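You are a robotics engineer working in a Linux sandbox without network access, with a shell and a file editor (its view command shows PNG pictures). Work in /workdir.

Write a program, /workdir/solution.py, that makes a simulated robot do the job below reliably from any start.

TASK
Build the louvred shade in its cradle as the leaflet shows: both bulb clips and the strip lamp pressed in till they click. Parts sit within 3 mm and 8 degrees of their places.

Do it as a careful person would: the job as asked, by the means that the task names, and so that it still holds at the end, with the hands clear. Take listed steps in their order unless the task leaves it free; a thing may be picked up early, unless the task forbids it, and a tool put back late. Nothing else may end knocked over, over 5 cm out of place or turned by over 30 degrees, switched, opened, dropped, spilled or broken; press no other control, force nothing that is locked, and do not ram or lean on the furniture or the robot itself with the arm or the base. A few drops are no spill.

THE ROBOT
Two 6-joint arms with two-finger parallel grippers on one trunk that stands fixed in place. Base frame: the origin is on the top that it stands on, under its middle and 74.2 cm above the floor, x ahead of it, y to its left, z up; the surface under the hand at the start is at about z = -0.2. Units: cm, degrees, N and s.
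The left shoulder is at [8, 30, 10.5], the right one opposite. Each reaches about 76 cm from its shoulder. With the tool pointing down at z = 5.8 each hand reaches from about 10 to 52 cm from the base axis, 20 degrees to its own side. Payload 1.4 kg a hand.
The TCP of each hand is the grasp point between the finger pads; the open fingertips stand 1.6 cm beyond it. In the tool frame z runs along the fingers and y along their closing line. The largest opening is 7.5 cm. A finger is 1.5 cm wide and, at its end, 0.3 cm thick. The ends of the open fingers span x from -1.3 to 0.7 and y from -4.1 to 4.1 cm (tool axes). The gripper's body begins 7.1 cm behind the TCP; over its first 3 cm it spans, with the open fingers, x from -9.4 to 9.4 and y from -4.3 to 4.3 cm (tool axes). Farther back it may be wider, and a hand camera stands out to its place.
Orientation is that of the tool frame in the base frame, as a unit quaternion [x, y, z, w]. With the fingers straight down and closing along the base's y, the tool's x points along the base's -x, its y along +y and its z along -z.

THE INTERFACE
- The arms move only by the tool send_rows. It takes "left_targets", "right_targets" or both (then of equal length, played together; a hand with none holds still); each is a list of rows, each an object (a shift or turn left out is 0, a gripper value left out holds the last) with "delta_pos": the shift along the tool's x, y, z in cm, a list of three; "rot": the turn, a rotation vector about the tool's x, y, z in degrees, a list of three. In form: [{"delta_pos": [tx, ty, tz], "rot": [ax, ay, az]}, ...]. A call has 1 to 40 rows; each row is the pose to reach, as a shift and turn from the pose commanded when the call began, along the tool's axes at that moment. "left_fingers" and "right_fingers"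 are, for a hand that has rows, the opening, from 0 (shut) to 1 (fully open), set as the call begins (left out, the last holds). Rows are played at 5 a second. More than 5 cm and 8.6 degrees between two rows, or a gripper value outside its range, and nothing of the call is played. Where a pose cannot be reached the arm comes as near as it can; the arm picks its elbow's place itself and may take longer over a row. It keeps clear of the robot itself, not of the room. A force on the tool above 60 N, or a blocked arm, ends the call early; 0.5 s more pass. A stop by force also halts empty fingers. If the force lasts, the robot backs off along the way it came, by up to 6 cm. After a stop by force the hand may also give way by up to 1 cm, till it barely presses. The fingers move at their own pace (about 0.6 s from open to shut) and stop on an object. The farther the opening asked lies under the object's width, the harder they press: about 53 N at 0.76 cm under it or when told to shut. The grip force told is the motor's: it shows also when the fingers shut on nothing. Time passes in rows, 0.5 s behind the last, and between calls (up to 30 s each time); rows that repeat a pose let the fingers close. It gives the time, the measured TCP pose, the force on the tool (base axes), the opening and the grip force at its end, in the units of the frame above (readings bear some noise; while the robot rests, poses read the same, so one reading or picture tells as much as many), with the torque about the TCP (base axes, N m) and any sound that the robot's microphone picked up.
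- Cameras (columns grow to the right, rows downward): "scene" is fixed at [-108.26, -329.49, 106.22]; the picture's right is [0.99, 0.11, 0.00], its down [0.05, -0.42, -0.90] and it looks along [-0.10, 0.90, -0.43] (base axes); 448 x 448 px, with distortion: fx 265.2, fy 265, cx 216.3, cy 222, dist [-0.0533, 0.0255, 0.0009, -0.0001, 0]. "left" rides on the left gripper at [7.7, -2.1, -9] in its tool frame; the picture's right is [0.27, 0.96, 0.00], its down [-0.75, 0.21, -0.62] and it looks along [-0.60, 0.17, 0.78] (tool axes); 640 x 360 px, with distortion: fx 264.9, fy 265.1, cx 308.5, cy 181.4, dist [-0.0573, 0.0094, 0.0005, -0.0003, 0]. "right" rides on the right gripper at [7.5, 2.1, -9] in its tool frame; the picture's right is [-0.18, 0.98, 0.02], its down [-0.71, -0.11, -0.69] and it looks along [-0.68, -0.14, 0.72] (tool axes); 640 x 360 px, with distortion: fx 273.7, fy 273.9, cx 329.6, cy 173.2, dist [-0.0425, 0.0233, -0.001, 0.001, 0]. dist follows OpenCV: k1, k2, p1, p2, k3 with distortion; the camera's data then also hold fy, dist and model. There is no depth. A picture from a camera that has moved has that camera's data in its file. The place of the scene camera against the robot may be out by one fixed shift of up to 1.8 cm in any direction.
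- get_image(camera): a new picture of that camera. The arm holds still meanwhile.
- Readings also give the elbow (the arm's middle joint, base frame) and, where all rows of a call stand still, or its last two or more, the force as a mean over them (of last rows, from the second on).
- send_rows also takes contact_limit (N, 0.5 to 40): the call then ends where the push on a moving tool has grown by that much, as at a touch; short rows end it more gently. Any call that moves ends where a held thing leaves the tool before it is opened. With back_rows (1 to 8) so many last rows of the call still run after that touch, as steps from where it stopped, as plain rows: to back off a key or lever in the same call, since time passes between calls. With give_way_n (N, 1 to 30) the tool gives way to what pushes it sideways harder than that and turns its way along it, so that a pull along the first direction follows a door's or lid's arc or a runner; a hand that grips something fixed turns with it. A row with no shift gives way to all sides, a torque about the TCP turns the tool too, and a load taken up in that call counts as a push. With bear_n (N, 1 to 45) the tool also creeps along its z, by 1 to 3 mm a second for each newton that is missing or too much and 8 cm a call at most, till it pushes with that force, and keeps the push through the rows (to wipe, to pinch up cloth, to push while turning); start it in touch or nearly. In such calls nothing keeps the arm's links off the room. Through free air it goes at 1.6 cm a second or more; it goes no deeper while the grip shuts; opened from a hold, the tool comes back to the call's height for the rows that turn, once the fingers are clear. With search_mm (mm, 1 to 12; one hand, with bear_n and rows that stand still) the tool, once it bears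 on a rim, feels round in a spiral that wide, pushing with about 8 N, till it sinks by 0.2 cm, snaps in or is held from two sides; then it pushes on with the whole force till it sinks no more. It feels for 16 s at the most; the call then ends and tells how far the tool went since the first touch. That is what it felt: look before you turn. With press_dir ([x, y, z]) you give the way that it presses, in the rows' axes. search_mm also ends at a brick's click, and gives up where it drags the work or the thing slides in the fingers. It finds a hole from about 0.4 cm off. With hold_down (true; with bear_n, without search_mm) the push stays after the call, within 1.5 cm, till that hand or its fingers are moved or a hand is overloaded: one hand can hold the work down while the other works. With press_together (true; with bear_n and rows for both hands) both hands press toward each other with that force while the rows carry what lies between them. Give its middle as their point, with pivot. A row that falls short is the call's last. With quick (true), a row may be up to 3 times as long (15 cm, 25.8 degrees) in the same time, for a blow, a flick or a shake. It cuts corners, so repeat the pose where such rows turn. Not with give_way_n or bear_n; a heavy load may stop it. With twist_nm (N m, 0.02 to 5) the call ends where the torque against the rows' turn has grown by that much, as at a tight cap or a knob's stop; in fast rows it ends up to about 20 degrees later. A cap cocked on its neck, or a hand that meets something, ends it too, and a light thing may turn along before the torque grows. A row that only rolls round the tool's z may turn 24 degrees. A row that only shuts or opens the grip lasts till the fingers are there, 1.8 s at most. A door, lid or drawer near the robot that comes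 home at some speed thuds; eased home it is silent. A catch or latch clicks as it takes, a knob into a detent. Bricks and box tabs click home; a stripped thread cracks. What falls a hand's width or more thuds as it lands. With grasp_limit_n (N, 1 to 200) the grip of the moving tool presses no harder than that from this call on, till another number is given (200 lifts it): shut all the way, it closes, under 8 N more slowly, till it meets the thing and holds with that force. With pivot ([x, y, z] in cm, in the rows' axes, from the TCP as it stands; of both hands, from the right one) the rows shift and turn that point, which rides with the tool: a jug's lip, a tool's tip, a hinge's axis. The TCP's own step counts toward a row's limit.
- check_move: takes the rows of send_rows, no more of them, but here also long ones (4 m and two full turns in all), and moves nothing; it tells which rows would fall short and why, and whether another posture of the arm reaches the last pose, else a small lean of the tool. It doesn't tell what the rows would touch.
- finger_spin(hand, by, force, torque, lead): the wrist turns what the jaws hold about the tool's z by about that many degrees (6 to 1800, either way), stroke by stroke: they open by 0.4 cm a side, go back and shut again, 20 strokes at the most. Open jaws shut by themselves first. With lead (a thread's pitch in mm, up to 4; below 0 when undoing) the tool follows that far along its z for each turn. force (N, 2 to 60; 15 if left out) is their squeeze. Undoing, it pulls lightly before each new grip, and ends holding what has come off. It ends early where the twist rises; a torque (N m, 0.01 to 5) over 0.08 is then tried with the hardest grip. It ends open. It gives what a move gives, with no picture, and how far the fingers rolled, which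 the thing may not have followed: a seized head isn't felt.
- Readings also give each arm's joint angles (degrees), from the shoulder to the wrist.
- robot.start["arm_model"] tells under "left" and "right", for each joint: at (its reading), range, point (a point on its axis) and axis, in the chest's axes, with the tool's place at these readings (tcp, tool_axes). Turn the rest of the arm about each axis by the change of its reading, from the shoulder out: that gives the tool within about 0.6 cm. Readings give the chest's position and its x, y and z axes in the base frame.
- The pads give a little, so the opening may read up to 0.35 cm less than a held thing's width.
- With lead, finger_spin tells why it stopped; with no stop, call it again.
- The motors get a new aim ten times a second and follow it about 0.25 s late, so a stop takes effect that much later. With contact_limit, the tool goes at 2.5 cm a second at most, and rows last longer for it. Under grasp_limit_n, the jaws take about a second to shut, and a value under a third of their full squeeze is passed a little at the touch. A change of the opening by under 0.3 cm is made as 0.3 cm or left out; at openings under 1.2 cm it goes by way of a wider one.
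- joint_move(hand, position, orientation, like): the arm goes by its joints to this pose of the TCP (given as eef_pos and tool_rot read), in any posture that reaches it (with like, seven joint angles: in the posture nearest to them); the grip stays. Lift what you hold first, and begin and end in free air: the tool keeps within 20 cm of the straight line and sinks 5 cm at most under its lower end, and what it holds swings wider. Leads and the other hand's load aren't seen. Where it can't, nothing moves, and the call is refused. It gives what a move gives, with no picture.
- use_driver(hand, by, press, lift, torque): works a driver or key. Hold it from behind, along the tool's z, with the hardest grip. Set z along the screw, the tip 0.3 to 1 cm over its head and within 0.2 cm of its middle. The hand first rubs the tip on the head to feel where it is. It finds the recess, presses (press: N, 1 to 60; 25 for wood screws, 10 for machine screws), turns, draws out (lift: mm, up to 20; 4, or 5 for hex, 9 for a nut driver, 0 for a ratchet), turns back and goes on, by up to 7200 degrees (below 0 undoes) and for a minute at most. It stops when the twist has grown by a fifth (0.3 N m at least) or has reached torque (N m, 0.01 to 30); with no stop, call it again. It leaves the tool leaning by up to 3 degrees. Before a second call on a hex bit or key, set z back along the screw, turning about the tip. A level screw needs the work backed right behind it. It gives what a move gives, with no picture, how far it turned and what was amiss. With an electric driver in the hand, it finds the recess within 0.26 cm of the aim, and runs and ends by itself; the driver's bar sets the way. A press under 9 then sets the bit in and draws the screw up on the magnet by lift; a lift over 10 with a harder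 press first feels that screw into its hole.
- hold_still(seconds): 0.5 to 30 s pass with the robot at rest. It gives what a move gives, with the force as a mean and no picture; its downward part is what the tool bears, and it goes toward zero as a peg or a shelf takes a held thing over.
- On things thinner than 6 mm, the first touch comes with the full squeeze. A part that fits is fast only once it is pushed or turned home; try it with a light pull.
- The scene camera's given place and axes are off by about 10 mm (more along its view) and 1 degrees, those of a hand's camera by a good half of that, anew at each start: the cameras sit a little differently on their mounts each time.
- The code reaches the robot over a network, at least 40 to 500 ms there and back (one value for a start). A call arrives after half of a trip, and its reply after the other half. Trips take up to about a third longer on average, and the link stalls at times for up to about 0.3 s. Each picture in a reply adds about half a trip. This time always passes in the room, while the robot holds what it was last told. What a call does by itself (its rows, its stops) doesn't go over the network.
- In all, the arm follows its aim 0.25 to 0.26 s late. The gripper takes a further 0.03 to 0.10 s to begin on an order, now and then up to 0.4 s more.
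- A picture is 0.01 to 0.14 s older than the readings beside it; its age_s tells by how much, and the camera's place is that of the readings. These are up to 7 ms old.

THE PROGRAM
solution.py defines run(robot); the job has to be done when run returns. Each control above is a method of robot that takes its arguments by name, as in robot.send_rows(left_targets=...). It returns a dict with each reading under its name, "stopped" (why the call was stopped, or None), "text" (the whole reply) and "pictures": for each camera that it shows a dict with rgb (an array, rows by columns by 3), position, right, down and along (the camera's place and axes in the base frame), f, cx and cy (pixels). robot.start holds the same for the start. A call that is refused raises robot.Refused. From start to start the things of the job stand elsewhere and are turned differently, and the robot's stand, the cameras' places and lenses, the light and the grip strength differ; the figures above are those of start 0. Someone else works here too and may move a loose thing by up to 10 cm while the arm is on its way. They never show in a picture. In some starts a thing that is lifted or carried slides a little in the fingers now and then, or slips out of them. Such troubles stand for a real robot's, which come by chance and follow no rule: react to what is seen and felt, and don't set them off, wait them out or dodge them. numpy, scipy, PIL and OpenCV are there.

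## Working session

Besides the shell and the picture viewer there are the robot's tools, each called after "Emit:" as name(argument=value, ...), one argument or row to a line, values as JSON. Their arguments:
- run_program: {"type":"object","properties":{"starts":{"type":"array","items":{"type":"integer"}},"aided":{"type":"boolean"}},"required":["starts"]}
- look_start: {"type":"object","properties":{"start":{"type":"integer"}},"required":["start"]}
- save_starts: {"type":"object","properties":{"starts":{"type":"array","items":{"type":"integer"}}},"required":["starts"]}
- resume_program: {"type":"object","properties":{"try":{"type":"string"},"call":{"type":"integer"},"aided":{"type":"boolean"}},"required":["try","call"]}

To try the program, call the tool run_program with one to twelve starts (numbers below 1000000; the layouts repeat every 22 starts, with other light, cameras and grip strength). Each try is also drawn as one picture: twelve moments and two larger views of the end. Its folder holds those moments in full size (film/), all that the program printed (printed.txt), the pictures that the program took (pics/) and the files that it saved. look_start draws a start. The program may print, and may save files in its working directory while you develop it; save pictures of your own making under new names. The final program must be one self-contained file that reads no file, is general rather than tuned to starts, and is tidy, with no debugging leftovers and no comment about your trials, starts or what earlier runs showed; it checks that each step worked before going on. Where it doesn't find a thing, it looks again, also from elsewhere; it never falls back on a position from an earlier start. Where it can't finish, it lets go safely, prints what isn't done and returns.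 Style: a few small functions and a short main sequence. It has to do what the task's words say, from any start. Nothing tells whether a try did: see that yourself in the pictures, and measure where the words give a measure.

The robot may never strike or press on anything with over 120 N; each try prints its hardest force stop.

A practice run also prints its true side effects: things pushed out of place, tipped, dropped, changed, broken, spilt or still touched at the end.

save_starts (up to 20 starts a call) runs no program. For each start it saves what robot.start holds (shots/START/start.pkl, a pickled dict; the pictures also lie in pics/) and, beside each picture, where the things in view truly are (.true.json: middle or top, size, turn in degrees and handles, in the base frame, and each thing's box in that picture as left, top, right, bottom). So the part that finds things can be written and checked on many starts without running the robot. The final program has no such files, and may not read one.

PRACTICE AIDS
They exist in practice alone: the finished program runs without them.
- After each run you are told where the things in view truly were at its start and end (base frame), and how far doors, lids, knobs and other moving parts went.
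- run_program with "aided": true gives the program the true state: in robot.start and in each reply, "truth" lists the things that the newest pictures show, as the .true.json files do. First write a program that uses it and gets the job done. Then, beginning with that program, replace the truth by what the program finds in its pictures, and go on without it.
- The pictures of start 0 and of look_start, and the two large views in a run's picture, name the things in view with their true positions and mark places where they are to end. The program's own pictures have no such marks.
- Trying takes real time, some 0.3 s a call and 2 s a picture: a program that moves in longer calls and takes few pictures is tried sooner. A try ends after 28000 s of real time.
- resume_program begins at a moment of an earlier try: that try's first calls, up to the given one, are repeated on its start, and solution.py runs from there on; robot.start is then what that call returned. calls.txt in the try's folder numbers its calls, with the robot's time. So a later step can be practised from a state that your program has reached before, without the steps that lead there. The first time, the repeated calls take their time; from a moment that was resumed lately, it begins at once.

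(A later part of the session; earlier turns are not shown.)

```bash
cd /workdir && sed -n 1000,1510p solution.py
```

```text
    skew = cross(a @ A[:3, :3].T, baseline).astype(np.float32) @ (B[:3, :3] @ b.T).astype(np.float32)
    alike = (looks_a @ looks_b.T) * (abs(skew) < 2 + 0.15 * norm(baseline))
    i, j = np.arange(len(a)), alike.argmax(1)
    best, mutual = alike[i, j], alike.argmax(0)[j] == i
    alike[i, j] = 0
    good = mutual & (best > 0.85) & (1 - best < 0.62 * (1 - alike.max(1))) & (norm(a - b[j]) > 0.04)
    a, b = a[good], b[j[good]]
    if len(a) < 12:
        return None
    agree = cv2.findEssentialMat(a[:, :2] / a[:, 2:], b[:, :2] / b[:, 2:], np.eye(3), cv2.USAC_MAGSAC, 0.99, 0.004)[1]
    if agree is not None and agree.sum() >= max(11, 0.4 * len(a)):
        return Overlap(views, [rays[agree.ravel() > 0] for rays in (a, b)])


def calibrate(world, arms, views):
    """Finds the errors of arms and cameras. Returns the overlaps of the views."""
    found = {v: f for v in views if (f := features(world, v))}
    overlaps = [o for pair in itertools.combinations(found, 2) if (o := match(world, pair, [found[v] for v in pair]))]
    world.adjust(views, lambda blur: overlaps, (30, 10, 3, 1))
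    for arm in arms:
        own = [v for v in views if v.side == arm.side]
        world.fit(own[1:7:2], world.jaws[arm.side][:2], (8, 4, 2, 1.2))
        grey = np.median([np.median(v.rgb[beside_hand(world, v, 0) == 0], 0) for v in own], 0)
        arm.white = grey / grey.mean()
        for view in own:
            view.grey = view.grey * arm.white
    return overlaps


def meeting_points(world, overlap):
    A, B = (world.pose(v) for v in overlap.views)
    a, b, baseline = overlap.rays[0] @ A[:3, :3].T, overlap.rays[1] @ B[:3, :3].T, B[:3, 3] - A[:3, 3]
    n = cross(a, b)
    distance = np.sum(cross(baseline, b) * n, 1) / norm(n) ** 2
    return (A[:3, 3] + a * distance[:, None])[(abs(unit(n) @ baseline) < 0.2) & (norm(n) > 0.15) & (distance > 0)]


def easel_pose(world, overlaps, yaws=range(-180, 1), near=None):
    """The middle of the foot of the leaflet: of the steep slope with the most features, the part near a place."""
    points = np.vstack([meeting_points(world, overlap) for overlap in overlaps])
    points, near, votes = points[points[:, 2] > 2], np.median(points, 0) if near is None else near, []
    for yaw in yaws:
        feet = np.sort(apply(turn('z', -yaw), points) @ SLOPE)
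        count = np.searchsorted(feet, feet + 0.3) - np.searchsorted(feet, feet - 0.3)
        votes.append((count.max(), yaw, feet[count.argmax()]))
    _, yaw, foot = max(votes)
    points, near = (apply(turn('z', -yaw), p) for p in (points, near))
    xs = points[(abs(points @ SLOPE - foot) < 0.6) & (abs(points[:, 0] - near[0]) < 32), 0]
    return turn('z', yaw) @ shift(np.percentile([*xs, near[0]], [3, 97]).mean(), foot)


# ---------------------------------------------------------------- finding things

DIRECTIONS, LEVEL = 12, 0.4
FOUND = 0.27    # the likeness from which a thing counts as seen
SEEN = 0.2    # the same, where it is expected
CERTAIN = 0.38    # and from which a search ends
# The doubt (shifts and turns) about a thing that lies flat, one that may not, and one that has fallen on others.
FLAT = np.array([0.4, 0.4, 0.01, 0.03, 0.03, 3])
LOOSE = np.array([0.4, 0.4, 0.15, 1.5, 1.5, 4])
TUMBLED = np.array([0.5, 0.5, 0.5, 6, 6, 4])
Edges = collections.namedtuple('Edges', 'rays ahead clear free lit')


def edges_of(world, view):
    """The picture's edges: rays to them and to a pixel along them, their clearness, and masks of what can be seen."""
    if not view.edges:
        gx, gy = (cv2.Sobel(view.colour(), cv2.CV_16S, *d) for d in ((1, 0), (0, 1)))
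        free = beside_hand(world, view, 5)
        v, u = np.nonzero(cv2.Canny(gx, gy, 16 * view.grain, 24 * view.grain, L2gradient=True) & free)
        slopes = np.stack([gx[v, u], gy[v, u]], -1) / 8
        slope = slopes[np.arange(len(u)), norm(slopes).argmax(1)]
        uv = np.c_[u, v].astype(float)
        clear = norm(slope) ** 2 / (norm(slope) ** 2 + (3 * view.grain) ** 2)
        ahead = uv + unit(slope)[:, ::-1] * [1, -1]
        view.edges = Edges(*map(np.float32, (view.rays(uv), view.rays(ahead), clear)), free, free * view.light)
    return view.edges


class Chart:
    """The level edges that many views agree on, by height, direction and place above a patch of table."""

    def __init__(self, world, views, low, high, cell):
        self.low, self.cell, self.maps = np.array(low), cell, {}
        self.cells = tuple(np.ceil((np.array(high) - low) / cell).astype(int))
        self.cameras, columns = [], []
        for view in views:
            edges, C = edges_of(world, view), world.pose(view)
            a, b = edges.rays @ C[:3, :3].T, edges.ahead @ C[:3, :3].T
            steep = a[:, 2] < -0.35
            lean, run = -a[steep, :2] / a[steep, 2:], (a[:, :2] / a[:, 2:] - b[:, :2] / b[:, 2:])[steep]
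            direction = np.round(np.arctan2(run[:, 1], run[:, 0]) * DIRECTIONS / np.pi) % DIRECTIONS
            weight = (edges.clear * a[:, 2] ** 2)[steep] * norm(run)
            columns.append(np.c_[np.tile(C[:3, 3], (len(lean), 1)), lean, direction, weight])
            self.cameras.append((view, C))
        self.edges = np.vstack(columns).astype(np.float32)

    def cover(self, z):
        """How well each place at that height is seen."""
        coarse = np.array(self.cells) // 6 + 1
        xy = self.low + (np.moveaxis(np.indices(coarse), 0, -1) + 0.5) * self.cell * self.cells / coarse
        points, total = np.dstack([xy, np.full(coarse, z)]), 0
        for view, C in self.cameras:
            local = apply(inv(C), points)
            total += sample(view.edges.lit, view.pixels(local)) * view.shows(local) * ((C[2, 3] - z) / norm(local)) ** 2
        return cv2.resize(np.float32(total / 100), self.cells[::-1])

    def level(self, index):
        """For each direction, a map of the lines that run that way at one height."""
        if index not in self.maps:
            drop = self.edges[:, 2] - index * LEVEL
            at = np.round((self.edges[:, :2] + self.edges[:, 3:5] * drop[:, None] - self.low) / self.cell).astype(int)
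            on = np.all((at >= 0) & (at < self.cells), 1)
            flat = np.ravel_multi_index((self.edges[on, 5].astype(int), *at[on].T), (DIRECTIONS, *self.cells))
            lines = np.bincount(flat, self.edges[on, 6] * drop[on] / self.cell, DIRECTIONS * np.prod(self.cells))
            lines = lines.reshape(-1, *self.cells).astype(np.float32) / (self.cover(index * LEVEL) + 0.7)
            lines += 0.5 * (np.roll(lines, 1, 0) + np.roll(lines, -1, 0))
            ridges = [np.minimum(cv2.GaussianBlur(m, (0, 0), 0.8), 0.4) - cv2.GaussianBlur(m, (0, 0), 3) for m in lines]
            self.maps[index] = np.int8(np.clip(np.round(250 * np.array(ridges)), -127, 127))
        return self.maps[index]

    def scores(self, points, tangents):
        """How well edge points fit when shifted to each place."""
        at = np.round(points / [self.cell, self.cell, LEVEL]).astype(int)
        direction = np.round(np.arctan2(tangents[:, 1], tangents[:, 0]) * DIRECTIONS / np.pi).astype(int) % DIRECTIONS
        pad, (w, h) = abs(at[:, :2]).max(), self.cells
        total = np.zeros((w + 2 * pad, h + 2 * pad), np.int16)
        for (x, y, z), d in zip(at, direction):
            total[pad - x:pad - x + w, pad - y:pad - y + h] += self.level(z)[d]
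        return total[pad:pad + w, pad:pad + h] / np.float32(90 * len(at))

    def search(self, shape, rests, scales):
        """The best fits of a shape that lies in one of the rests, as (pose, scale), best first."""
        best, which, tried = np.zeros(self.cells, np.float32), np.zeros(self.cells, int), []
        for rest in rests:
            points, tangents = level_edges(shape, rest)
            if len(points) < 40:
                continue
            step = min(15, 130 * self.cell / norm(points[:, :2]).max())
            span = 180 if abs(rest[2, 2]) > 0.999 else 360
            for scale, yaw in itertools.product(scales, np.arange(0, span, step)):
                T = turn('z', yaw)
                score = self.scores(apply(T, points) * scale, apply(T, tangents))
                which[score > best] = len(tried)
                best = np.maximum(best, score)
                tried.append((T @ pose(rest[:3, 3] * scale, rest[:3, :3]), scale))
        peaks = np.argwhere((best == cv2.dilate(best, np.ones((7, 7)))) & (best > 0.04))
        peaks = peaks[np.argsort(-best[tuple(peaks.T)])[:400]]
        return [(shift(*(self.low + self.cell * peak)) @ tried[i][0], tried[i][1])
                for peak, i in zip(peaks, which[tuple(peaks.T)])]


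def level_edges(shape, rest):
    """A sample of the level edge points of a lying shape, each as likely as it is to be seen from above."""
    seen = []
    for eye in apply(inv(rest), np.vstack([circle(0, 0, 33, 8, 3), circle(0, 0, 33, 20, 7)])):
        i = shape.facing(eye)
        i = i[abs(shape.tangents[i] @ rest[2, :3]) < 0.45]
        seen.append(i[~shape.hides(eye, shape.points[i], -0.02)])
    i = np.sort(np.concatenate(seen))
    i = i[np.linspace(0, len(i) - 1, min(160, len(i) // 15)).astype(int)]
    return apply(rest, shape.points[i]), shape.tangents[i] @ rest[:3, :3].T


def perches(kind):
    """The tilted and raised poses in which a thing may come to lie on others."""
    for rest in kind.rests:
        steps = np.minimum(140 / np.ptp(apply(rest, kind.shape.corners), axis=0)[:2], 20)
        pitches, rolls = ([i * step for i in range(-3, 4) if abs(i * step) < 45] for step in steps)
        for pitch, roll, level in itertools.product(pitches, rolls, range(0, 18, 3)):
            yield shift(z=LEVEL * level) @ lying(kind.shape, turn('y', pitch) @ turn('x', roll) @ rest)


def unhidden(world, view, body, points):
    """Which of the body's points no other thing hides."""
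    return world.in_sight(view, points, solids=[solid for solid in world.solids() if solid is not body])


def tint(world, views, body):
    """How warm (red against blue) the body's place looks, and how light its dull and its gleaming parts are."""
    shape, colours = body.shape, [np.zeros((0, 3))]
    blend = np.random.default_rng(0).dirichlet(np.full(len(shape.solids[0]), 0.3), 25)
    points = apply(world.pose(body), blend @ shape.solids[0] * world.size(body))
    for view in views:
        seen = points[unhidden(world, view, body, points)]
        if len(seen):
            colours.append(sample(view.rgb, view.pixels(apply(inv(world.pose(view)), seen))) / view.grey)
    colours = np.vstack(colours)
    if len(colours) < 8:
        return 0, 0, 0
    warmth = (colours[:, 0] - colours[:, 2]) / (colours.sum(1) + 0.05)
    return np.median(warmth), *np.percentile(colours.mean(1), (25, 70))


def is_toppled(world, body):
    return body.kind in RACK_SLOTS and world.pose(body)[2, 2] < 0.9


def hides_its_gap(body, T):
    """Whether it is a clip that looks like a plain block from above, so that it may lie another way round than in T."""
    return body.kind is CLIP and max(abs(T[2, 0]), T[2, 2]) < 0.7


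def clashes(world, body, doubt=0):
    """Whether the body lies inside another, well inside a keep-off zone, or where another of its kind is."""
    skin, middle = apply(world.sized_pose(body), body.shape.skin), world.middle(body)
    for other in set(world.located()) - {body}:
        lined_up = abs(world.pose(other)[:, 0] @ world.pose(body)[:, 0]) > 0.9
        if other.shape is RACK.shape and body.kind in RACK_SLOTS and lined_up:
            continue    # the rack's shape leaves out its slots
        points = apply(np.linalg.inv(world.sized_pose(other)), middle[None] if other.kind is FEET else skin)
        if (other.shape.clearance(points, 0) + doubt < (-0.35 if len(other.shape.points) else -1.5)
                or other.kind is body.kind and norm(world.middle(other) - middle) + doubt < 0.9):
            return True
    return middle[0] < -6


def best_views(world, views, body, count):
    """The views that show most of the body, near by and well lit."""
    points, worth = apply(world.sized_pose(body), body.shape.skin[::len(body.shape.skin) // 20]), {}
    for view in views:
        local = apply(inv(world.pose(view)), points)
        light = view.lighting(view.pixels(local))
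        worth[view] = np.mean(unhidden(world, view, body, points) * light) ** 2 / norm(local).mean()
    return sorted((view for view in views if worth[view]), key=worth.get)[-count:]


def has_its_colour(world, views, body):
    kind, (warmth, dull, gleam) = body.kind, tint(world, views, body)
    return kind.warmth[0] < warmth < kind.warmth[1] and gleam > kind.lightness[0] and dull < kind.lightness[1]


def likeness(world, views, body):
    """The support of the body's edges; nothing if its colour is wrong or it lies inside something."""
    if not has_its_colour(world, views, body) or clashes(world, body):
        return 0
    support, *ends = world.supports(views, body)
    if body.shape.radius < 4:
        return support * min(0.4 + 0.15 * len(views), 1)
    # Any straight edge suits a long thing's side, so its ends count more; and any corner suits a plate's one end.
    return (support + 2 * (min(ends) if is_toppled(world, body) else np.mean(ends))) / 3


def choose(world, body, views, guesses, spread, least, tries=8):
    """Fits the body from each plausible guess (pose, scale). Keeps the best and gives its likeness, if over least."""
    start, results = world.save(), []
    for T, scale in guesses:
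        world.restore(start)
        body.size = scale if body.size else None
        world.put(body, None, T, spread)
        near = not clashes(world, body, spread[2]) and best_views(world, views, body, 7)
        if near and has_its_colour(world, near, body):
            world.fit(near, [body])
            results.append((likeness(world, near, body), world.save()))
            scores = [score for score, _ in results]
            if sum(1 if score else 0.3 for score in scores) >= (tries if max(scores) > CERTAIN else max(tries, 25)):
                break
    score, state = max(results, key=lambda r: r[0], default=(0, start))
    world.restore(state if score > least else start)
    return score * (score > least)


def laid_flat(world, body, T):
    """The pose in which the body would come to rest on the table from the pose T."""
    rest = max(body.kind.rests, key=lambda R: R[2, :3] @ T[2, :3])
    x, y, _ = apply(T, body.shape.middle * world.size(body))
    return shift(x, y) @ turn('z', untwist(T @ inv(rest))[5]) @ scaled(rest, world.size(body))


def lies_flat(world, body):
    off = untwist(inv(laid_flat(world, body, world.pose(body))) @ world.pose(body))
    return body.kind is not LAMP and norm(off[:3]) < 0.35 and np.radians(norm(off[3:])) * body.shape.radius < 0.5


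def is_hidden(world, view, body):
    return unhidden(world, view, body, apply(world.sized_pose(body), body.shape.skin)).mean() < 0.9 / body.shape.radius


def slides(body):
    """Shifts along the body's length, which only its ends give away."""
    return [pose(d * body.shape.axis) for d in (-0.8, 0.8, -1.6, 1.6, -2.4, 2.4) if body.shape.radius > 4]


def track(world, views, body, spreads, frame=None, beside=()):
    """Refits a body and those beside it to fresh views. Tells whether the body is seen.

    It is taken to have moved, by the small or the large spread or along its length, only if that fits clearly better.
    """
    start, results, (small, large) = world.save(), [], spreads
    showing = [view for view in views if not is_hidden(world, view, body)] or views[:1]
    guesses = [(0, np.eye(4), 0 * small, FINE), (0.04, np.eye(4), small, FINE), (0.08, np.eye(4), large, COARSE)]
    for doubt, slide, spread, blurs in guesses + [(0.1, slide, large, COARSE[1:]) for slide in slides(body)]:
        if len(results) >= len(guesses) and max(score for score, _ in results) > CERTAIN + 0.05:
            break
        world.restore(start)
        world.move(body, slide)
        world.loosen(body, spread, frame)
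        world.fit(views, [body, *beside] if results or body.parent not in SIDES else beside, blurs)
        support = np.mean([world.support([view], body) for view in showing])
        for view in views:
            world.adopt(view)
        results.append((support - doubt, world.save()))
    score, state = max(results, key=lambda r: r[0])
    world.restore(state if score > SEEN else results[0][1] if beside else start)
    return score > SEEN


# ---------------------------------------------------------------- moving about without touching anything

ELBOW_ROOM = 1.5
Route = collections.namedtuple('Route', 'vias lack')


def bulk(arm, path, gap):
    """The solids of the hand, the lower arm and what is held, each with its poses along a path of joint angles."""
    world = arm.world
    links = world.base(arm.side) @ np.array([arm.chain.links(q) for q in path])
    tools = links[:, 5] @ pose(TOOL)
    solids = [(shape, tools @ shift(y=direction * gap / 2)) for direction, shape in HAND.items()]
    solids += [(CAMERA, tools @ world.mount(arm.side)), (WRIST_MOTOR, links[:, 3]), (LOWER_ARM, links[:, 2])]
    if arm.held:
        solids.append((arm.held.shape, tools @ inv(arm.tool) @ world.sized_pose(arm.held)))
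    return solids


class Space:
    """The obstacles around one arm: the table, the things but for one, and the other arm."""

    def __init__(self, arm, but=None, alone=False):
        self.arm, world = arm, arm.world
        self.obstacles = [(b.shape, np.linalg.inv(world.sized_pose(b)))
                          for b in world.located() if b is not but and b.parent not in SIDES]
        if not alone:
            self.obstacles.append((IDLE_ARM, turn('z', arm.rest[0]) @ pose(-arm.chain.base * [1, -1, 1])))
        if arm.other.post:
            self.obstacles += [(shape, np.linalg.inv(poses[0])) for shape, poses in bulk(arm.other, *arm.other.post)
                               if not (but and shape is but.shape)]

    def around(self, shape, poses, reach):
        return np.min([apart(shape, back @ poses, other, reach) for other, back in self.obstacles], 0)

    def is_between(self, tool, gap):
        """Whether fingers that shut at this tool pose would catch an obstacle."""
        line = apply(tool, box([0], np.linspace(-gap, gap, 80) / 2, [FINGER_TIP - 0.5]))
        return any(shape.clearance(apply(back, line), 1) < -0.05 for shape, back in self.obstacles)

    def clearances(self, path, gap, reach=ELBOW_ROOM):
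        """The free room, up to reach, around each solid of the hand (rows) at each point of the path."""
        return np.array([np.minimum(self.around(shape, poses, reach), apply_each(poses, shape.corners)[..., 2].min(1))
                         for shape, poses in bulk(self.arm, path, gap)])

    def route(self, goal, gap):
        """Joint angles to pass through to goal, with as much room on the way as at its ends.

        It tries ever higher arcs, then random detours, then changes to the best of these.
        """
        start, random, best = self.arm.q, np.random.default_rng(len(self.arm.snags)), None
        ends = self.clearances([start, goal], gap)
        for trial in range(400):
            vias = np.linspace(start, goal, 3) - np.eye(1, 6, 1) * min(7 * trial, 28) if trial < 60 else best.vias
            if trial > 4:
                sizes = min(trial / 15, 1.5) if trial < 60 else random.choice([0, 0.3, 1], (3, 1))
                vias = vias + random.normal(size=(3, 6)) * [15, 10, 12, 12, 8, 40] * sizes
                vias = np.clip(vias, LOWEST + 5, np.minimum(HIGHEST - 5, 155))
            vias[:, 1] = np.maximum(vias[:, 1], -40)
            corners = [start, *vias, goal]
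            path = np.vstack([along(a, b, 4) for a, b in zip(corners, corners[1:])])
            need = np.min([ends[:, [i]] + norm(path - q) / 30 for i, q in enumerate((start, goal))], 0)
            lack = np.maximum(np.minimum(need, ELBOW_ROOM) - self.clearances(path, gap), 0)
            if lack.max() < 0.3 + min(trial, 60) / 100:
                return [*vias, goal] if trial else [goal]
            if not best or np.sum(lack ** 4) < np.sum(best.lack ** 4):
                best = Route(vias, lack)
        if best.lack.max() > 1.3:
            self.arm.snags.append(self.arm.chain.tool(goal))
            raise Trouble('there is no free way')
        return [*best.vias, goal]


def travel(arm, goal, gap=None):
    """Moves the arm to the joint angles goal. The fingers open to gap on the way, but shut only there."""
    opens = gap is not None and gap > arm.gap + 0.1
    if abs(goal - arm.q).max() > 1 or opens:
        arm.follow(Space(arm).route(goal, gap if opens else arm.gap), gap=gap if opens else None)
    if gap is not None and gap < arm.gap - 0.25:
        arm.grip(gap)


def park(arm):
    if abs(arm.q - arm.rest).max() > 5 and not arm.post:
        travel(arm, arm.rest, None if arm.held else 0)


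def sightings(view, mask, cameras, points):
    """How well a camera like that of the view sees each point (columns) through a mask from each pose (rows)."""
    local = apply_each(np.linalg.inv(cameras), points)
    free = sample(mask, view.pixels(local)) * view.shows(local)
    return free * (cameras[:, 2, 3:] / norm(local)) ** 2 * np.minimum(1, 28 / norm(local))


def scan(arms, points, views, most):
    """Adds views until the points have been seen several times."""
    world, views, random = arms[0].world, list(views), np.random.default_rng(int(arms[0].reply['clock']))
    choices, worth = [], []
    for arm in arms:
        pool = random.uniform([-95, -28, 60, 35, -40, -105], [95, 40, 130, 82, 40, 105], (1200, 6))
        tools = world.base(arm.side) @ np.array([arm.chain.tool(q) for q in pool])
        high = tools[:, 2, 3] > 12
        choices += [(arm, q) for q in pool[high]]
        worth.append(sightings(arm.model, arm.model.edges.free, tools[high] @ world.mount(arm.side), points))
    worth, chosen, spaces = np.vstack(worth), [], {arm: Space(arm) for arm in arms}
    seen = sum(sightings(view, edges_of(world, view).lit, world.pose(view)[None], points)[0] for view in views) / 100
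    while len(chosen) < most and (gain := (worth * np.exp(-seen)).mean(1)).max() > 0.015:
        i = gain.argmax()
        arm, q = choices[i]
        if spaces[arm].clearances([q], 0, 3).min() > 2.5:
            chosen.append(choices[i])
            seen = seen + worth[i]
        worth[i] = 0
    for arm, q in sorted(chosen, key=lambda c: (c[0].side, c[1][5])):
        with contextlib.suppress(Trouble):
            park(arm.other)
            travel(arm, q, 0)
            views.append(arm.look())
    return views


# ---------------------------------------------------------------- choosing grips

# take: the tool's pose against the part before the fingers shut.
Plan = collections.namedtuple('Plan', 'cost arm grip take opening goal')


def strain(arm, tools, rise, least):
    """The cost of holding the tool at poses, with the least room for the joints, and of lifting it by rise."""
    (q, _), (room, above) = arm.solve(np.array([tools, shift(z=rise) @ tools]))
    cost = 150 / np.maximum(np.minimum(room, above + 10), 6) + 3 * np.maximum(6 - room, 0) - np.minimum(above, 0)
    cost += 1.5 * np.maximum(q[:, 2] - 143, 0)    # a tightly folded arm may meet its own base
    cost += sum(20 * np.exp(-np.sum(((tools - T) / [0.6, 0.6, 0.6, 7]) ** 2, (1, 2))) for T in arm.snags)
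    return np.where((room > least) & (above > -9), cost, np.inf)


def pick_room(space, T, width, slack):
    """The cost of the lack of room for taking something at the tool pose T, and the best opening."""
    path, room = space.arm.solve(np.array([shift(z=0.2) @ T, shift(z=0.8) @ T @ shift(z=-0.8), approach(T)]))
    costs = [(np.inf, 0)]
    for extra, risk in ((0.7, 12), (1.2, 3), (2, 0)):
        opening = min(width + extra, FULL_GAP)
        free = space.clearances(path, opening)[:5].min(1)
        fingers, rest = free[:2].min(), free[2:].min()
        if min(fingers - 0.03, rest - 0.4) < -slack or room.min() < -12 or space.is_between(T, opening):
            break
        costs.append((risk + 40 * max(0.4 - fingers, 0) + 15 * (ELBOW_ROOM - rest) + 150 * max(-fingers, 0), opening))
    return min(costs)


def place_room(space, T, width, slack):
    free = space.clearances(space.arm.solve(np.array([T, approach(T)]))[0], width + 0.2)
    fingers, rest = free[:2, 0].min(), free[2:5].min()
    cost = 150 * max(0.2 - fingers, 0) + 15 * (ELBOW_ROOM - rest)
    return cost if min(fingers + 0.06, rest - 0.4) > -slack else np.inf


def best_plan(arms, part, T, goals, rise, slack, held=None, effort=40):
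    """The cheapest way to take the part at T and hold it at one of the goals, given as (cost, pose); or None.

    held is the plan by which the part is in a hand already; slack is by how much the fingers may brush things.
    """
    world, options, picks, best = arms[0].world, [], {}, None
    grips = [Grip(scaled(g.pose, world.scale), g.width * world.scale, g.cost) for g in part.kind.grips]
    if held:
        arms, grips = [held.arm], [held.grip._replace(pose=inv(T) @ held.arm.tool)]
        picks[held.arm, 0] = 0, held.opening
    holds, spaces = np.array([g.pose for g in grips]), {arm: Space(arm, but=part) for arm in arms}
    fees, targets = map(np.array, zip(*goals))
    for arm in arms:
        outmost = np.vstack([HAND[0].corners, apply(world.mount(arm.side), CAMERA.corners)])
        taking = [0] if held else strain(arm, T @ holds, 3, -5 * (part.shape.radius < 8)) + [g.cost for g in grips]
        for i in np.nonzero(np.isfinite(taking) & ((T @ holds)[:, 2, 2] < -0.55))[0]:
            tools = targets @ holds[i]
            lean = np.degrees(np.arccos(np.clip(-tools[:, 2, 2], -1, 1)))
            js = np.nonzero((lean < 56) & ((tools[:, 2, :3] @ outmost.T).min(1) + tools[:, 2, 3] > 0.5))[0]
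            swing = abs(arm.solve(tools[js])[0] - arm.solve(T @ holds[i])[0]).max(1)
            costs = taking[i] + strain(arm, tools[js], rise, 3) + lean[js] / 5 + swing / 30 + fees[js]
            options += [(cost, arm, i, j) for cost, j in zip(costs, js) if cost < np.inf]
    for cost, arm, i, j in sorted(options, key=lambda o: o[0]):
        if best and (cost > best.cost or effort < 0):
            break
        if (arm, i) not in picks:
            picks[arm, i] = pick_room(spaces[arm], T @ holds[i], grips[i].width, slack)
        cost += picks[arm, i][0]
        if cost < (best.cost if best else np.inf):
            cost, effort = cost + place_room(spaces[arm], goals[j][1] @ holds[i], grips[i].width, slack), effort - 1
            if cost < (best.cost if best else np.inf):
                best = Plan(cost, arm, grips[i], inv(world.pose(part)) @ T @ holds[i], picks[arm, i][1], goals[j][1])
    return best


def meeting_places(part):
    """Poses, as (cost, pose), in which one hand can hold a plate out aslant to the other."""
    return [(abs(yaw) / 10, shift(x, 0, 19) @ turn('z', yaw + side) @ turn('y', 45) @ pose(-part.shape.middle) @ twin)
            for x in (22, 28) for side in (-90, 90) for yaw in (-30, 0, 30) for twin in part.kind.twins]


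def free_spots(space, part, points):
    """Those of the points on the table that are near the part and leave room for it, as (cost, point)."""
    room = space.around(CLIP.shape, np.array([pose(p) for p in points]), 7)
    cost = 2 * (7 - room) + norm(points - space.arm.world.middle(part)) / 6
    return [(cost[i], points[i]) for i in np.argsort(cost)[:40] if room[i] > min(part.shape.radius, 5)]
```

```bash
cd /workdir && sed -n 1510,1840p solution.py
```

```text
def resting_places(arms, part, points, rests):
    """Poses, as (cost, pose), in which the part can be set down in one of the rests, given as (cost, pose)."""
    space = Space(arms[0], but=part, alone=True)
    places = [(a + b, pose(point) @ turn('z', yaw) @ scaled(rest, space.arm.world.scale))
              for a, point in free_spots(space, part, points) for b, rest in rests for yaw in range(0, 360, 30)]
    if part.shape.radius < 5 or not places:
        return places
    room = space.around(part.shape, np.array([T for _, T in places]), 1)
    return [place for place, free in zip(places, room) if free >= 1]


# ---------------------------------------------------------------- the job

SURVEY = [(10, -5, 105, 72, 0, 0), (22, -5, 105, 58, 15, 35), (55, 0, 100, 72, 0, 55), (45, -10, 118, 55, -15, 0),
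          (35, 5, 95, 75, 20, -35), (75, 8, 88, 85, 38, -90), (55, 12, 84, 80, 30, -80), (35, 6, 90, 85, 38, -100),
          (30, -18, 116, 85, 38, -90), (60, -18, 122, 80, 45, -90), (0, -20, 118, 85, -38, 90),
          (30, -15, 113, 85, -45, 90), (48, 10, 86, 85, -38, 80), (27, 14, 82, 78, -30, 105), (3, 8, 88, 85, -38, 90)]
FIXED = np.full(6, 0.001)
# How a held part may have crept or slipped, with z along the line of sight. The pads keep it in their plane.
IN_HAND = np.array([[0.1, 0.015, 0.02, 0.12, 1.5, 0.7], [0.4, 0.015, 0.25, 0.12, 8, 0.7]])
SEATED = np.array([0.1, 0.1, 0.05, 0.5, 0.3, 0.4])
TOLERANCE = 0.25

# x, z: a part's place in what carries it. clear, entry, release: the heights above that place at which it
# is clear of everything, has to be lined up, and is let go. dip: how far below the entry it is tried.
# play: the shifts and the turn that the entry allows. clicks: whether it snaps in.
Seat = collections.namedtuple('Seat', 'kind x z clear entry release dip play clicks')
SEATS = [Seat(TROUGH, 0, 1.03, 5, 2.6, 0, 0.8, (0.3, 0.3, 1.5), False),
         Seat(REFLECTOR, 0, 0.3, 6.5, 1.22, 0.75, 0.65, (0.15, 0.15, 0.7), False),
         *[Seat(CLIP, x, 0.4, 6.5, 1.12, 0, 0.8, (0.13, 0.13, 3), True) for x in (-PIN_X, PIN_X)],
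         Seat(LAMP, 0, 2.35, 5.8, 1.55, 0, 0.9, (0.25, 0.25, 1.2), True),
         *[Seat(CHEEK, x, 0.4, 6.3, 1.2, 0, 0.85, (0.08, 0.15, 1), False) for x in (-CHEEK_X, CHEEK_X)],
         *[Seat(LOUVRE, x, 3.9, 4, 1.2, 0, 0.85, (0.065, 0.15, 0.9), False) for x in LOUVRE_XS]]
# Moves that end in the seat: their cost in all, and the kind of goal and the plan of the first.
Way = collections.namedtuple('Way', 'cost stage plan')


def grid(xs, ys, step):
    return box(np.arange(*xs, step), np.arange(*ys, step), [0])


def other_than(goals, T, distance):
    """Those of the goals that lie farther than the distance from the pose T, where 1 cm counts as 4 degrees."""
    return [(cost, G) for cost, G in goals if np.linalg.norm((G - T) * [41, 41, 41, 4]) > distance]


def alike(things, *kinds):
    return [thing for thing in things if thing.kind in kinds]


class Bench:
    """The robot at its bench: what it knows, and how it finds things."""

    def __init__(self, robot):
        self.robot, self.world = robot, World()
        self.arms = [Arm(robot, self.world, side) for side in SIDES]
        self.arms[1].other, self.arms[0].other = self.arms
        self.cradle, self.rack, self.packet = (self.world.add(kind) for kind in (CRADLE, FULL_RACK, PACKET))
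        self.parts = [self.world.add(seat.kind) for seat in SEATS]
        self.trough, self.packet.size = self.parts[0], 1
        self.area, self.spots, self.fitted = grid((12, 56), (-50, 70), 4), None, []

    def fix(self, kind, T):
        body = self.world.add(kind)
        body.size = 1
        self.world.put(body, None, T, FIXED)
        return body

    def look_round(self):
        """Takes pictures with each hand in postures that exercise all its joints."""
        views = [View(side, self.robot.start['pictures'][side], self.world.postures) for side in SIDES]
        for arm in self.arms:
            arm.settle()
            arm.follow([arm.rest])
        for arm in self.arms:
            for i, q in enumerate(SURVEY):
                arm.follow([arm.mirror(q)], gap=FULL_GAP if i < 2 else 3 if i < 4 else 0)
                views.append(arm.look())
            arm.follow([arm.rest])
            arm.model = views[-1]
        return views

    def survey(self):
        """Calibrates the arms and finds the cradle, the room's limits and the parts."""
        world, views = self.world, self.look_round()
        overlaps = calibrate(world, self.arms, views)
        easel = self.fix(EASEL, easel_pose(world, overlaps))
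        self.fix(FEET, np.eye(4))
        self.find_cradle(views)
        self.mark_out(easel, overlaps)
        self.face_cradle()
        views = scan(self.arms, self.area, views, 10)
        chart = self.chart(views, self.area, CRADLE)
        if not self.find(self.rack, views, chart):
            self.seek(self.rack)
        self.unpack_rack(views)
        for body in alike(self.parts, TROUGH, REFLECTOR, LAMP) + [self.packet]:
            self.find(body, views, chart)
        chart = self.chart(views, self.area, CLIP)
        for body in alike(self.parts, CLIP):
            if self.find(body, views, chart) < CERTAIN:
                with contextlib.suppress(Trouble):
                    self.seek(body)

    def chart(self, views, points, kind):
        border = kind.shape.radius / 2 + 3
        return Chart(self.world, views, points.min(0)[:2] - border, points.max(0)[:2] + border,
                     0.3 if kind.shape.radius > 8 else 0.17)

    def find(self, body, views, chart, least=FOUND, hints=(), tumbled=False):
        """Locates the body in the chart. Gives its likeness, or 0 if that is not above least."""
        world, spread = self.world, FLAT if body is self.rack else LOOSE
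        guesses = chart.search(body.shape, body.kind.rests, (0.94, 1, 1.06) if body.size else [world.scale])
        found = choose(world, body, views, [(T, 1) for T in hints] + guesses, spread, least, 7 + len(hints))
        if tumbled and not found:
            guesses = chart.search(body.shape, perches(body.kind), [world.scale])
            found = choose(world, body, views, guesses, TUMBLED, least, 60)
        if found and body.kind is CLIP:    # it looks much the same when turned by quarters
            middle = pose(body.shape.middle * world.scale)
            guesses = [(world.pose(body) @ middle @ turn('x', roll) @ inv(middle), 1) for roll in (90, 180, 270)]
            found = choose(world, body, views, guesses, spread, found) or found
        if found and body in self.parts and lies_flat(world, body):
            world.put(body, None, laid_flat(world, body, world.pose(body)), FLAT)
            world.fit(best_views(world, views, body, 7), [body])
        return found

    def find_cradle(self, views):
        """The cradle gives the kit's scale and the table's height."""
        world, heights = self.world, [shift(z=LEVEL * i) for i in range(-7, 4)]
        for _ in range(3):
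            guesses = self.chart(views, self.area, CRADLE).search(CRADLE.shape, heights, (0.94, 0.98, 1.02, 1.06))
            world.x[0] = guesses[0][1]
            if choose(world, self.cradle, views, guesses, FLAT + [0, 0, 1, 0, 0, 0], FOUND):
                world.ground(self.cradle)
                return world.fit(views, [self.cradle])
            views += scan(self.arms, grid((20, 45), (-20, 36), 4), [], 6)
        raise Trouble('the cradle is not to be seen')

    def mark_out(self, easel, overlaps):
        """Sets the bounds of the work, from the cradle and the leaflet behind it."""
        world, T = self.world, self.world.pose(self.cradle)
        T = T if T[:3, 1] @ world.pose(easel)[:3, 1] > 0 else T @ turn('z', 180)
        yaw = untwist(T if T[:3, 1] @ world.pose(easel)[:3, 1] > 0.99 else world.pose(easel))[5]
        world.put(easel, None, easel_pose(world, overlaps, [yaw], T[:3, 3]), FIXED)
        self.fix(WALL, T @ turn('z', 180) @ shift(x=54))
        area = apply(T, grid((-40, 41), (-30, 27), 4))
        reach = np.min([norm(area - arm.chain.base) for arm in self.arms], 0)
        outside = EASEL.shape.distances(apply(inv(world.pose(easel)), area)).min(1) > 0.5
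        self.area, self.spots = area[(area[:, 0] > 6) & (reach < 56) & outside], apply(T, grid((-33, 22), (-21, 5), 3))

    def face_cradle(self):
        """Turns the wrists in the arms' resting postures so that an idle camera sees the work from the side."""
        world = self.world
        points = apply(world.pose(self.cradle), box(range(-16, 17, 4), (-6, 0, 6), (2, 7, 12)))
        for arm in self.arms:
            options = [arm.mirror([*PARK[:3], 70, 0, roll]) for roll in range(-100, 101, 10)]
            cameras = world.base(arm.side) @ np.array([arm.chain.tool(q) for q in options]) @ world.mount(arm.side)
            arm.rest = options[np.sum(sightings(arm.model, arm.model.edges.free, cameras, points) ** 0.2, 1).argmax()]

    def unpack_rack(self, views):
        """Takes the plates to stand in the rack's slots, unless they are clearly seen to stick out of them."""
        world = self.world
        self.rack.shape = RACK.shape
        for kind, xs in RACK_SLOTS.items():
            for part, x in zip(alike(self.parts, kind), xs):
                T = world.pose(self.rack) @ scaled(shift(x, 0, 0.41), world.scale)
                world.put(part, None, T, [0.1, 0.2, 0.05, 1, 3, 1], T)
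        for part in alike(self.parts, *RACK_SLOTS):
            choose(world, part, views, [(world.pose(part) @ T, 1) for T in (np.eye(4), *slides(part))], LOOSE, CERTAIN)

    def make_room(self):
        """Moves aside the loose parts that the seated trough would hem in."""
        for part, seat in zip(self.parts, SEATS):
            fitting = Fitting(self, part, seat)
            if part.kind in (REFLECTOR, CLIP, LAMP) and not fitting.lost and fitting.is_hemmed_in():
                fitting.persist(aside=True)

    def fit(self, kind):
        """Fits the parts of one kind, each in the seat that suits it best. Toppled plates wait for the others."""
        options = [[Fitting(self, part, seat) for part in alike(self.parts, kind)] for seat in alike(SEATS, kind)]
        efforts = [[fitting.effort() ** 2 for fitting in row] for row in options]
        fittings = [options[i][j] for i, j in zip(*linear_sum_assignment(efforts))]
        for may_wait, fitting in itertools.product((True, False), fittings):
            if fitting not in self.fitted:
                fitting.run(may_wait)

    def inspect(self):
        """Looks the shade over and refits any plate that later work has disturbed."""
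        views = self.overview()
        for fitting in [fitting for fitting in self.fitted[::-1] if fitting.error(views) > TOLERANCE]:
            if not fitting.is_seated():
                self.fitted.remove(fitting)
                if fitting.plate:
                    fitting.run()

    def withdraw(self):
        for arm in self.arms:
            with contextlib.suppress(Trouble, self.robot.Refused):
                park(arm)

    def report(self):
        done = [fitting.part for fitting in self.fitted]
        left = [part.kind.name for part in self.parts if part not in done]
        print('Not fitted: ' + ', '.join(left) if left else 'The shade is built.')

    def overview(self):
        points = apply(self.world.pose(self.cradle), grid((-14, 15), (-4, 5), 4) + [0, 0, 4])
        return scan(self.arms, points, [], 4)

    def seek(self, part, radii=(11, 20), hints=()):
        """Looks for a part within the radii of where it was, then all over the bench. hints are poses to try first."""
        world, regions, views = self.world, [(self.area, FOUND, False)], []
        last = None if part.home is None else world.pose(part)
        if last is not None:
            hints, middle = [T @ S for T in (last, *hints) for S in (np.eye(4), *slides(part))], world.middle(part)
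            regions[:0] = [(middle * [1, 1, 0] + grid((-r, r + 1), (-r, r + 1), r / 3), CERTAIN, r < 15) for r in radii]
        part.parent = part.home = None
        for points, least, tumbled in regions:
            views = scan(self.arms, points, views, 8 if least > FOUND else 20)
            if views and self.find(part, views, self.chart(views, points, part.kind), least, hints, tumbled):
                return
        if last is not None:
            world.put(part, None, last, LOOSE)
        raise Trouble(f'the {part.kind.name} is not to be seen')


class Fitting:
    """Brings one part to its seat, whatever state it is in."""

    def __init__(self, bench, part, seat):
        self.bench, self.world, self.arms, self.part, self.seat = bench, bench.world, bench.arms, part, seat
        self.base = bench.cradle if part is bench.trough else bench.trough
        self.twin, self.plan = np.eye(4), None
        self.lost, self.balked, self.cornered = part.home is None, False, False
        self.random, self.searches, self.slack, self.plate = np.random.default_rng(0), 0, 0, part.kind in RACK_SLOTS
        self.sources, self.stops = [], []    # where the part has been taken up, and where passed on

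    @property
    def arm(self):
        return self.plan.arm

    def place(self, height=0., offset=np.zeros(6)):
        """The part's pose at a height above its seat."""
        at = shift(self.seat.x, 0, self.seat.z + height)
        return self.world.pose(self.base) @ scaled(at, self.world.scale) @ twist(offset) @ self.twin

    def miss(self):
        """The part's shift and turn from its seat, along the trough's axes."""
        return untwist(self.twin @ inv(self.place()) @ self.world.pose(self.part) @ inv(self.twin))

    def offset(self):
        """The shift of the part's middle from its seat, whichever way round it is."""
        return apply(inv(self.place()), self.world.middle(self.part)) - self.part.shape.middle * self.world.scale

    def tool_for(self, T):
        return T @ inv(self.world.pose(self.part)) @ self.arm.tool

    def run(self, may_wait=False):
        """Fits the part. If that fails, it is set down."""
        try:
            if self.persist(may_wait=may_wait):
                self.bench.fitted.append(self)
            elif not may_wait:
                raise Trouble(f'the {self.part.kind.name} would not go in')
        finally:
            if self.part.parent in SIDES:
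                self.persist(aside=True)

    def persist(self, aside=False, may_wait=False):
        """Tries again and again to fit the part, or only to move it aside. Tells whether it worked."""
        for arm in self.arms:
            arm.snags.clear()
        for _ in range(24):
            if may_wait and not (self.lost or self.part.parent) and is_toppled(self.world, self.part):
                break
            try:
                if self.advance(aside):
                    return True
            except (Trouble, self.bench.robot.Refused) as trouble:
                print(f'{self.part.kind.name}: {trouble}')
                self.recover()
        return False

    def recover(self):
        """Notes where it went wrong, and gets a hand that has lost or missed the part clear of it."""
        for arm in self.arms:
            arm.snags.append(arm.tool)
        if self.part.parent in SIDES and not self.holds():
            self.let_go(None)
            self.lost = True

    def holds(self):
        width = self.plan.grip.width
        return self.arm.squeeze > 10 and max(width / 3, width - 0.7) < self.arm.gap < width + 0.15

    def advance(self, aside):
        """Finds the part, or takes it and fits it or passes it on for a better grip. Tells whether that was all."""
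        if self.lost:
            self.search([] if aside else [self.place()])
            return not (aside or self.seat.clicks) and norm(self.offset()) < 0.6 and self.is_seated()
        if self.part.parent not in SIDES:
            self.decide(aside)
            self.grasp()
            self.lift()
        stage = self.decide(aside or self.balked, self.plan)
        if stage:
            self.stops.append(self.plan.goal)
            (self.hand_over if self.plate and stage == 1 else self.set_down)(self.plan.goal)
            return aside
        self.insert()
        self.let_go(self.base)
        if not self.is_seated():
            raise Trouble('it is not in its seat')
        return True

    def search(self, hints):
        """Looks for the part. Every third search goes all over the bench, lest a look-alike nearby hold the work up."""
        self.searches += 1
        self.bench.seek(self.part, (11, 20) if self.searches % 3 else (), hints + self.sources[-1:])
        self.lost = self.balked = False

    def goals(self, stage):
        """Where the part may go, as (cost, pose).

        Stage 0: into its seat. 1: upright on the table, or for a plate into the other hand. 2: any way up on the table.
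        """
        kind = self.part.kind
        if stage == 0:
            home = self.place(self.seat.release) @ inv(self.twin)
            return [(40 * abs(twin[2, 1]), home @ twin) for twin in kind.twins]
```

```bash
cd /workdir && sed -n 1840,2115p solution.py
```

```text
            return [(40 * abs(twin[2, 1]), home @ twin) for twin in kind.twins]
        rests = [(50 * (rest[2, 2] < -0.5), rest) for rest in kind.rests[:1 if kind is LAMP or stage == 1 else None]]
        if kind is CLIP:    # the hand can't turn it by a quarter, but from a lean it tips into its rest
            leans = (-25, -20, -10, 10, 20, 25) if stage == 1 else (-20, 20)
            rests += [(cost + lean ** 2 / 30, lying(kind.shape, turn(axis, lean) @ rest))
                      for cost, rest in rests for axis in 'xy' for lean in leans]
        goals = (meeting_places(self.part) if self.plate and stage == 1
                 else resting_places(self.arms, self.part, self.bench.spots, rests))
        for T in self.stops:
            goals = other_than(goals, T, 15)
        return goals

    def effort(self):
        if self.lost:
            return 0
        plan = best_plan(self.arms, self.part, self.world.pose(self.part), self.goals(0), self.seat.clear, self.slack)
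        return plan.cost if plan else 150 + norm(self.miss()[:3])

    def way_from(self, T, stages, held=None):
        """The shortest way that brings the part from the pose T to its seat; or None."""
        for stage in range(stages):
            goals, rise, ways = self.goals(stage), 3 if stage else self.seat.clear, []
            for _ in range(8):
                plan = goals and best_plan(self.arms, self.part, T, goals, rise, self.slack, held)
                if not plan:
                    break
                if stage == 0:
                    return Way(plan.cost, 0, plan)
                rest = (self.way_over(plan, plan.goal) if self.plate and stage == 1
                        else self.way_from(laid_flat(self.world, self.part, plan.goal), stage))
                ways += [Way(plan.cost + rest.cost, stage, plan)] if rest else []
                if rest and rest.cost < 36 * (rest.stage + 1):
                    break
                goals = other_than(goals, plan.goal, 50)
            if ways:
                return min(ways, key=lambda way: way.cost)

    def way_over(self, giving, T):
        """The way to the seat for the other hand, when the part is held out in the pose T; or None."""
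        with giving.arm.waiting(giving.arm.solve(T @ giving.grip.pose)[0], giving.grip.width):
            plan = best_plan([giving.arm.other], self.part, T, self.goals(0), self.seat.clear, self.slack)
        return plan and Way(plan.cost, 0, plan)

    def way_aside(self, held=None):
        """A move to any free place, at worst back to where the part was taken up; or None.

        If need be a clip is taken askew, and the shutting fingers may turn it.
        """
        goals, middle = self.goals(2), self.world.middle(self.part)
        for skew in (0, -25, 25) if self.part.kind is CLIP and not held else (0,):
            T = pose(middle) @ turn('z', skew) @ pose(-middle) @ self.world.pose(self.part)
            plan = goals and best_plan(self.arms, self.part, T, goals, 3, self.slack, held)
            if plan and plan.opening > plan.grip.width + abs(skew) / 25:
                return Way(plan.cost, 2, plan)
        if held and self.slack:
            return Way(0, 2, held._replace(goal=self.sources[-1]))

    def is_hemmed_in(self):
        """Whether it is much easier to move the part aside now than to take it once the trough is seated."""
        world, T, start = self.world, self.world.pose(self.part), self.world.save()
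        if apart(self.part.shape, (inv(world.pose(self.bench.cradle)) @ T)[None], CRADLE.shape, 6)[0] > 5:
            return False
        world.put(self.base, None, Fitting(self.bench, self.base, SEATS[0]).place(), FIXED)
        later = self.way_from(T, 3)
        world.restore(start)
        cost = later.plan.cost if later else np.inf
        now = cost > 45 and self.way_aside()
        return now and now.cost < cost - 20

    def decide(self, aside, held=None):
        """Makes a plan, and gives the stage to which it leads. Once there was none, the fingers may brush things."""
        for self.slack in (0, 0.35)[:1 + self.cornered]:
            way = not aside and self.way_from(self.world.pose(self.part), 3, held) or self.way_aside(held)
            if way:
                break
        self.lost = not (way or held)
        return self.adopt(way)

    def adopt(self, way):
        if not way:
            self.cornered = True
            raise Trouble('there is no way to move it')
        _, stage, self.plan = way
        if stage == 0:
            self.twin = self.twin @ inv(self.place(self.seat.release)) @ self.plan.goal
        return stage

    def sight(self):
        """Looks where the part lies. Tells whether it may be there: it is seen, or hidden, or in a deep shadow."""
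        world, part, view = self.world, self.part, self.arm.look()
        spread = FLAT if lies_flat(world, part) else LOOSE / 2
        return (is_hidden(world, view, part) or track(world, [view], part, (spread, 2 * spread))
                or part.shape.radius < 8 and tint(world, [view], part)[1] < 0.45)

    def lose(self, how):
        self.lost = True
        raise Trouble(how)

    def grasp(self):
        """Looks at the part once more and grips it as planned. Fingertips that reach the table bear on it."""
        world, part, (_, arm, grip, take, opening, _) = self.world, self.part, self.plan
        park(arm.other)
        travel(arm, arm.solve(approach(world.pose(part) @ take))[0], opening)
        if not self.sight():
            self.lose('it is not where it was')
        arm.glide(approach(world.pose(part) @ take, 2))
        self.sight()
        T = world.pose(part) @ take
        with contextlib.suppress(Trouble):
            push = 4 * (T[2, 3] + FINGER_TIP * T[2, 2] < 0.1)
            arm.glide(approach(T, 1.4), T, push=push, free=False)
            if norm(arm.tool[:3, 3] - T[:3, 3]) > 0.35:
                arm.glide(T, push=push, free=False)
            arm.grip(0)
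        if abs(take[:3, 1] @ grip.pose[:3, 1]) < 0.95 and arm.gap > grip.width + 0.5:
            grip = Grip(take, arm.gap, 0)    # taken askew, it has not turned
            self.plan = self.plan._replace(grip=grip)
        slip = untwist(inv(T) @ arm.tool)
        world.put(part, arm.side, arm.tool @ inv(grip.pose @ twist(slip * [1, 0, 1, 0, 1, 0])), FIXED)
        if not self.holds():
            raise Trouble('the fingers missed it')
        arm.expect_load(1)
        arm.clicks = 0

    def lift(self):
        arm, T = self.arm, self.arm.tool
        self.sources.append(self.world.pose(self.part))
        arm.glide(shift(z=3) @ T)
        if arm.tool[2, 3] < T[2, 3] + 1:
            self.let_go(None)
            self.lose('it is stuck')
        self.watch()

    def watch(self, beside=()):
        """Looks how the part sits in the fingers and, with the other hand too, where the things beside it are."""
        if not self.holds():
            raise Trouble('it has slipped out')
        views = [self.arm.look(), *([self.arm.other.look()] if beside else [])]
        if self.bench.trough in beside:    # it is fitted afresh, since a fit may settle on the wrong side of its slots
            centred = self.bench.fitted[0].place()
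            self.world.put(self.base, self.bench.cradle, centred, SEATED, centred)
        track(self.world, views, self.part, IN_HAND, self.arm.tool @ shift(z=0.7) @ turn('y', -33), beside)
        if beside and self.world.support(views, self.base) < 0.1:
            raise Trouble(f'the {self.base.kind.name} is not in its place')

    def set_down(self, T):
        """Puts the part on the table in the pose T. Shutting the fingers above it shows whether it has come along."""
        world, part, arm = self.world, self.part, self.arm
        travel(arm, arm.solve(self.tool_for(shift(z=2.5) @ T))[0])
        self.watch()
        hold = inv(arm.tool) @ world.pose(part)
        arm.glide(self.tool_for(shift(z=0.8) @ T))
        arm.glide(self.tool_for(T), push=3, free=False)
        self.let_go(None)
        world.put(part, None, laid_flat(world, part, world.pose(part)), FLAT)
        seen = self.sight()
        arm.grip(0)
        if self.holds():
            world.put(part, arm.side, arm.tool @ hold, FIXED)
            raise Trouble('it clings to a finger')
        self.lost = not seen or self.balked or hides_its_gap(part, self.sources[-1])

    def hand_over(self, T):
        """Holds the part out in the pose T for the other hand to take. The hand that ends up empty goes away."""
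        giving, giver = self.plan, self.arm
        travel(giver, giver.solve(self.tool_for(T))[0])
        self.watch()
        T = self.world.pose(self.part)
        self.adopt(self.way_over(giving, T))
        try:
            with giver.waiting(giver.q, giver.gap):
                self.grasp()
        except Trouble:
            self.plan, self.lost = giving, False
            self.world.put(self.part, giver.side, T, FIXED)
            raise
        finally:
            with self.arm.waiting(self.arm.q, self.arm.gap):
                self.arm.other.release(1.5)
                park(self.arm.other)

    def let_go(self, parent):
        self.world.put(self.part, parent, self.world.pose(self.part), SEATED)
        self.arm.release(0.55 if self.seat.release and parent else 1.1)

    def insert(self):
        """Brings the part over its seat and tries it there, and a little beside, until it goes home."""
        arm, seat, beside = self.arm, self.seat, list({self.base, self.bench.cradle})
        travel(arm, arm.solve(self.tool_for(self.place(seat.clear)))[0])
        self.watch(beside)
        arm.glide(self.tool_for(self.place(seat.clear - 1)), self.tool_for(self.place(seat.entry + 0.6)))
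        for attempt in range(10):
            arm.relax()
            self.watch(beside)
            offset = np.zeros(6)
            offset[[0, 1, 5]] = self.random.uniform(-1, 1, 3) * seat.play * np.minimum(attempt / 3, (3, 1.8, 1.8))
            if self.peck(offset) and self.lower(min(0.4 + 0.15 * attempt, 0.95)):
                return
            arm.glide(self.tool_for(self.place(seat.entry + 0.6)))
        self.balked = not self.plate    # a plate would fall over if it were set down for a fresh grip
        raise Trouble('it does not go in')

    def peck(self, offset):
        """Lines the part up with the wrist alone, then dips it with the shoulder alone. Tells whether it went in."""
        arm, seat = self.arm, self.seat
        weight = 1 / np.array([*seat.play[:2], 0.05, 4, 4, seat.play[2]])
        for trial in range(12):
            motions, need = self.motions(self.place(seat.entry, offset) @ inv(self.twin))
            left = need - motions[:, 1] * need[2] / motions[2, 1]
            if norm((left * weight)[[0, 1, 5]]) < 0.35 + trial / 30:
                break
            step = np.zeros(6)
            step[3:] = np.linalg.lstsq(motions[:, [1, 3, 4, 5]] * weight[:, None], need * weight, rcond=None)[0][1:]
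            matters = abs(step) * norm(motions.T * weight)
            arm.nudge(np.clip(step, -3, 3) * (matters > min(0.2, 0.9 * matters.max())))
        arm.nudge(np.eye(6)[1] * (need[2] - seat.dip) / motions[2, 1])
        return self.miss()[2] < seat.entry * self.world.scale - seat.dip / 2

    def motions(self, goal):
        """How the joints move the part, and how it has to move to the goal: at the height at which it enters."""
        level = shift(z=self.world.scale * (RIM - self.seat.z - self.seat.entry) * self.plate)
        frame = inv(self.world.base(self.arm.side)) @ goal @ level
        motions = np.kron(np.eye(2), frame[:3, :3].T) @ self.arm.chain.screws(self.arm.q, frame[:3, 3])
        return motions, -untwist(inv(goal @ level) @ self.world.pose(self.part) @ inv(self.twin) @ level)

    def lower(self, leeway):
        """Lowers the part that has entered, and presses it if it has to click. Tells whether it is home."""
        arm, seat = self.arm, self.seat
        with contextlib.suppress(Trouble):
            T = self.place(seat.release, self.miss() * [0.5, 0.5, 0, 0, 0, 1])
            arm.glide(self.tool_for(T), push=0 if seat.release else 3, free=False)
            for push in (8, 16, 24, 32, 40, 48, 54, 60):
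                if seat.clicks and not arm.clicks:
                    arm.play([arm.aim_for(arm.solve(self.tool_for(self.place()))[0], np.zeros(6), push)] * 3)
        return arm.clicks if seat.clicks else norm(self.miss()[1:3] - [0, seat.release]) < leeway

    def is_seated(self):
        """Looks whether the part is in its seat: from where the hands are, and if in doubt from several sides."""
        if self.seat.clicks or self.error([arm.look() for arm in self.arms]) < TOLERANCE / 2:
            return True
        error = self.error(self.bench.overview())
        self.lost = error > 1
        return error < TOLERANCE

    def error(self, views):
        """How far the part is seen from its place, beyond what its seat allows. It is taken to be where it is seen."""
        world, part, plate = self.world, self.part, self.plate
        world.put(part, self.base, self.place(), FIXED)
        start, results = world.save(), []
        for spread, blurs in ((SEATED + plate * np.array([0, 0.2, 0.15, 1, 3, 0]), FINE), (LOOSE + 0.5, COARSE)):
            world.restore(start)
            world.loosen(self.base, SEATED * (self.base is self.bench.trough), world.pose(self.base))
            world.loosen(part, spread, world.pose(part))
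            world.fit(views, [part, self.base], blurs)
            results.append((world.support(views, part) * 0.7 ** len(results), world.save()))
        support, state = max(results, key=lambda r: r[0])
        world.restore(state)
        off = self.offset()
        error = norm(np.maximum(abs(off) - ([0.1, 0, 0] if plate else 0.15), 0)) if support > 0.15 else np.inf
        if error < TOLERANCE and part is not self.bench.trough:
            world.put(part, self.base, self.place(), FIXED)
        return error


def run(robot):
    bench = Bench(robot)
    try:
        bench.survey()
        bench.make_room()
        for kind in (TROUGH, REFLECTOR, CLIP, LAMP, CHEEK, LOUVRE):
            bench.fit(kind)
        bench.inspect()
    except Exception as trouble:    # whatever it is, the hands still have to get clear
        print(f'Stopped, because {trouble}.')
    bench.withdraw()
    bench.report()
```

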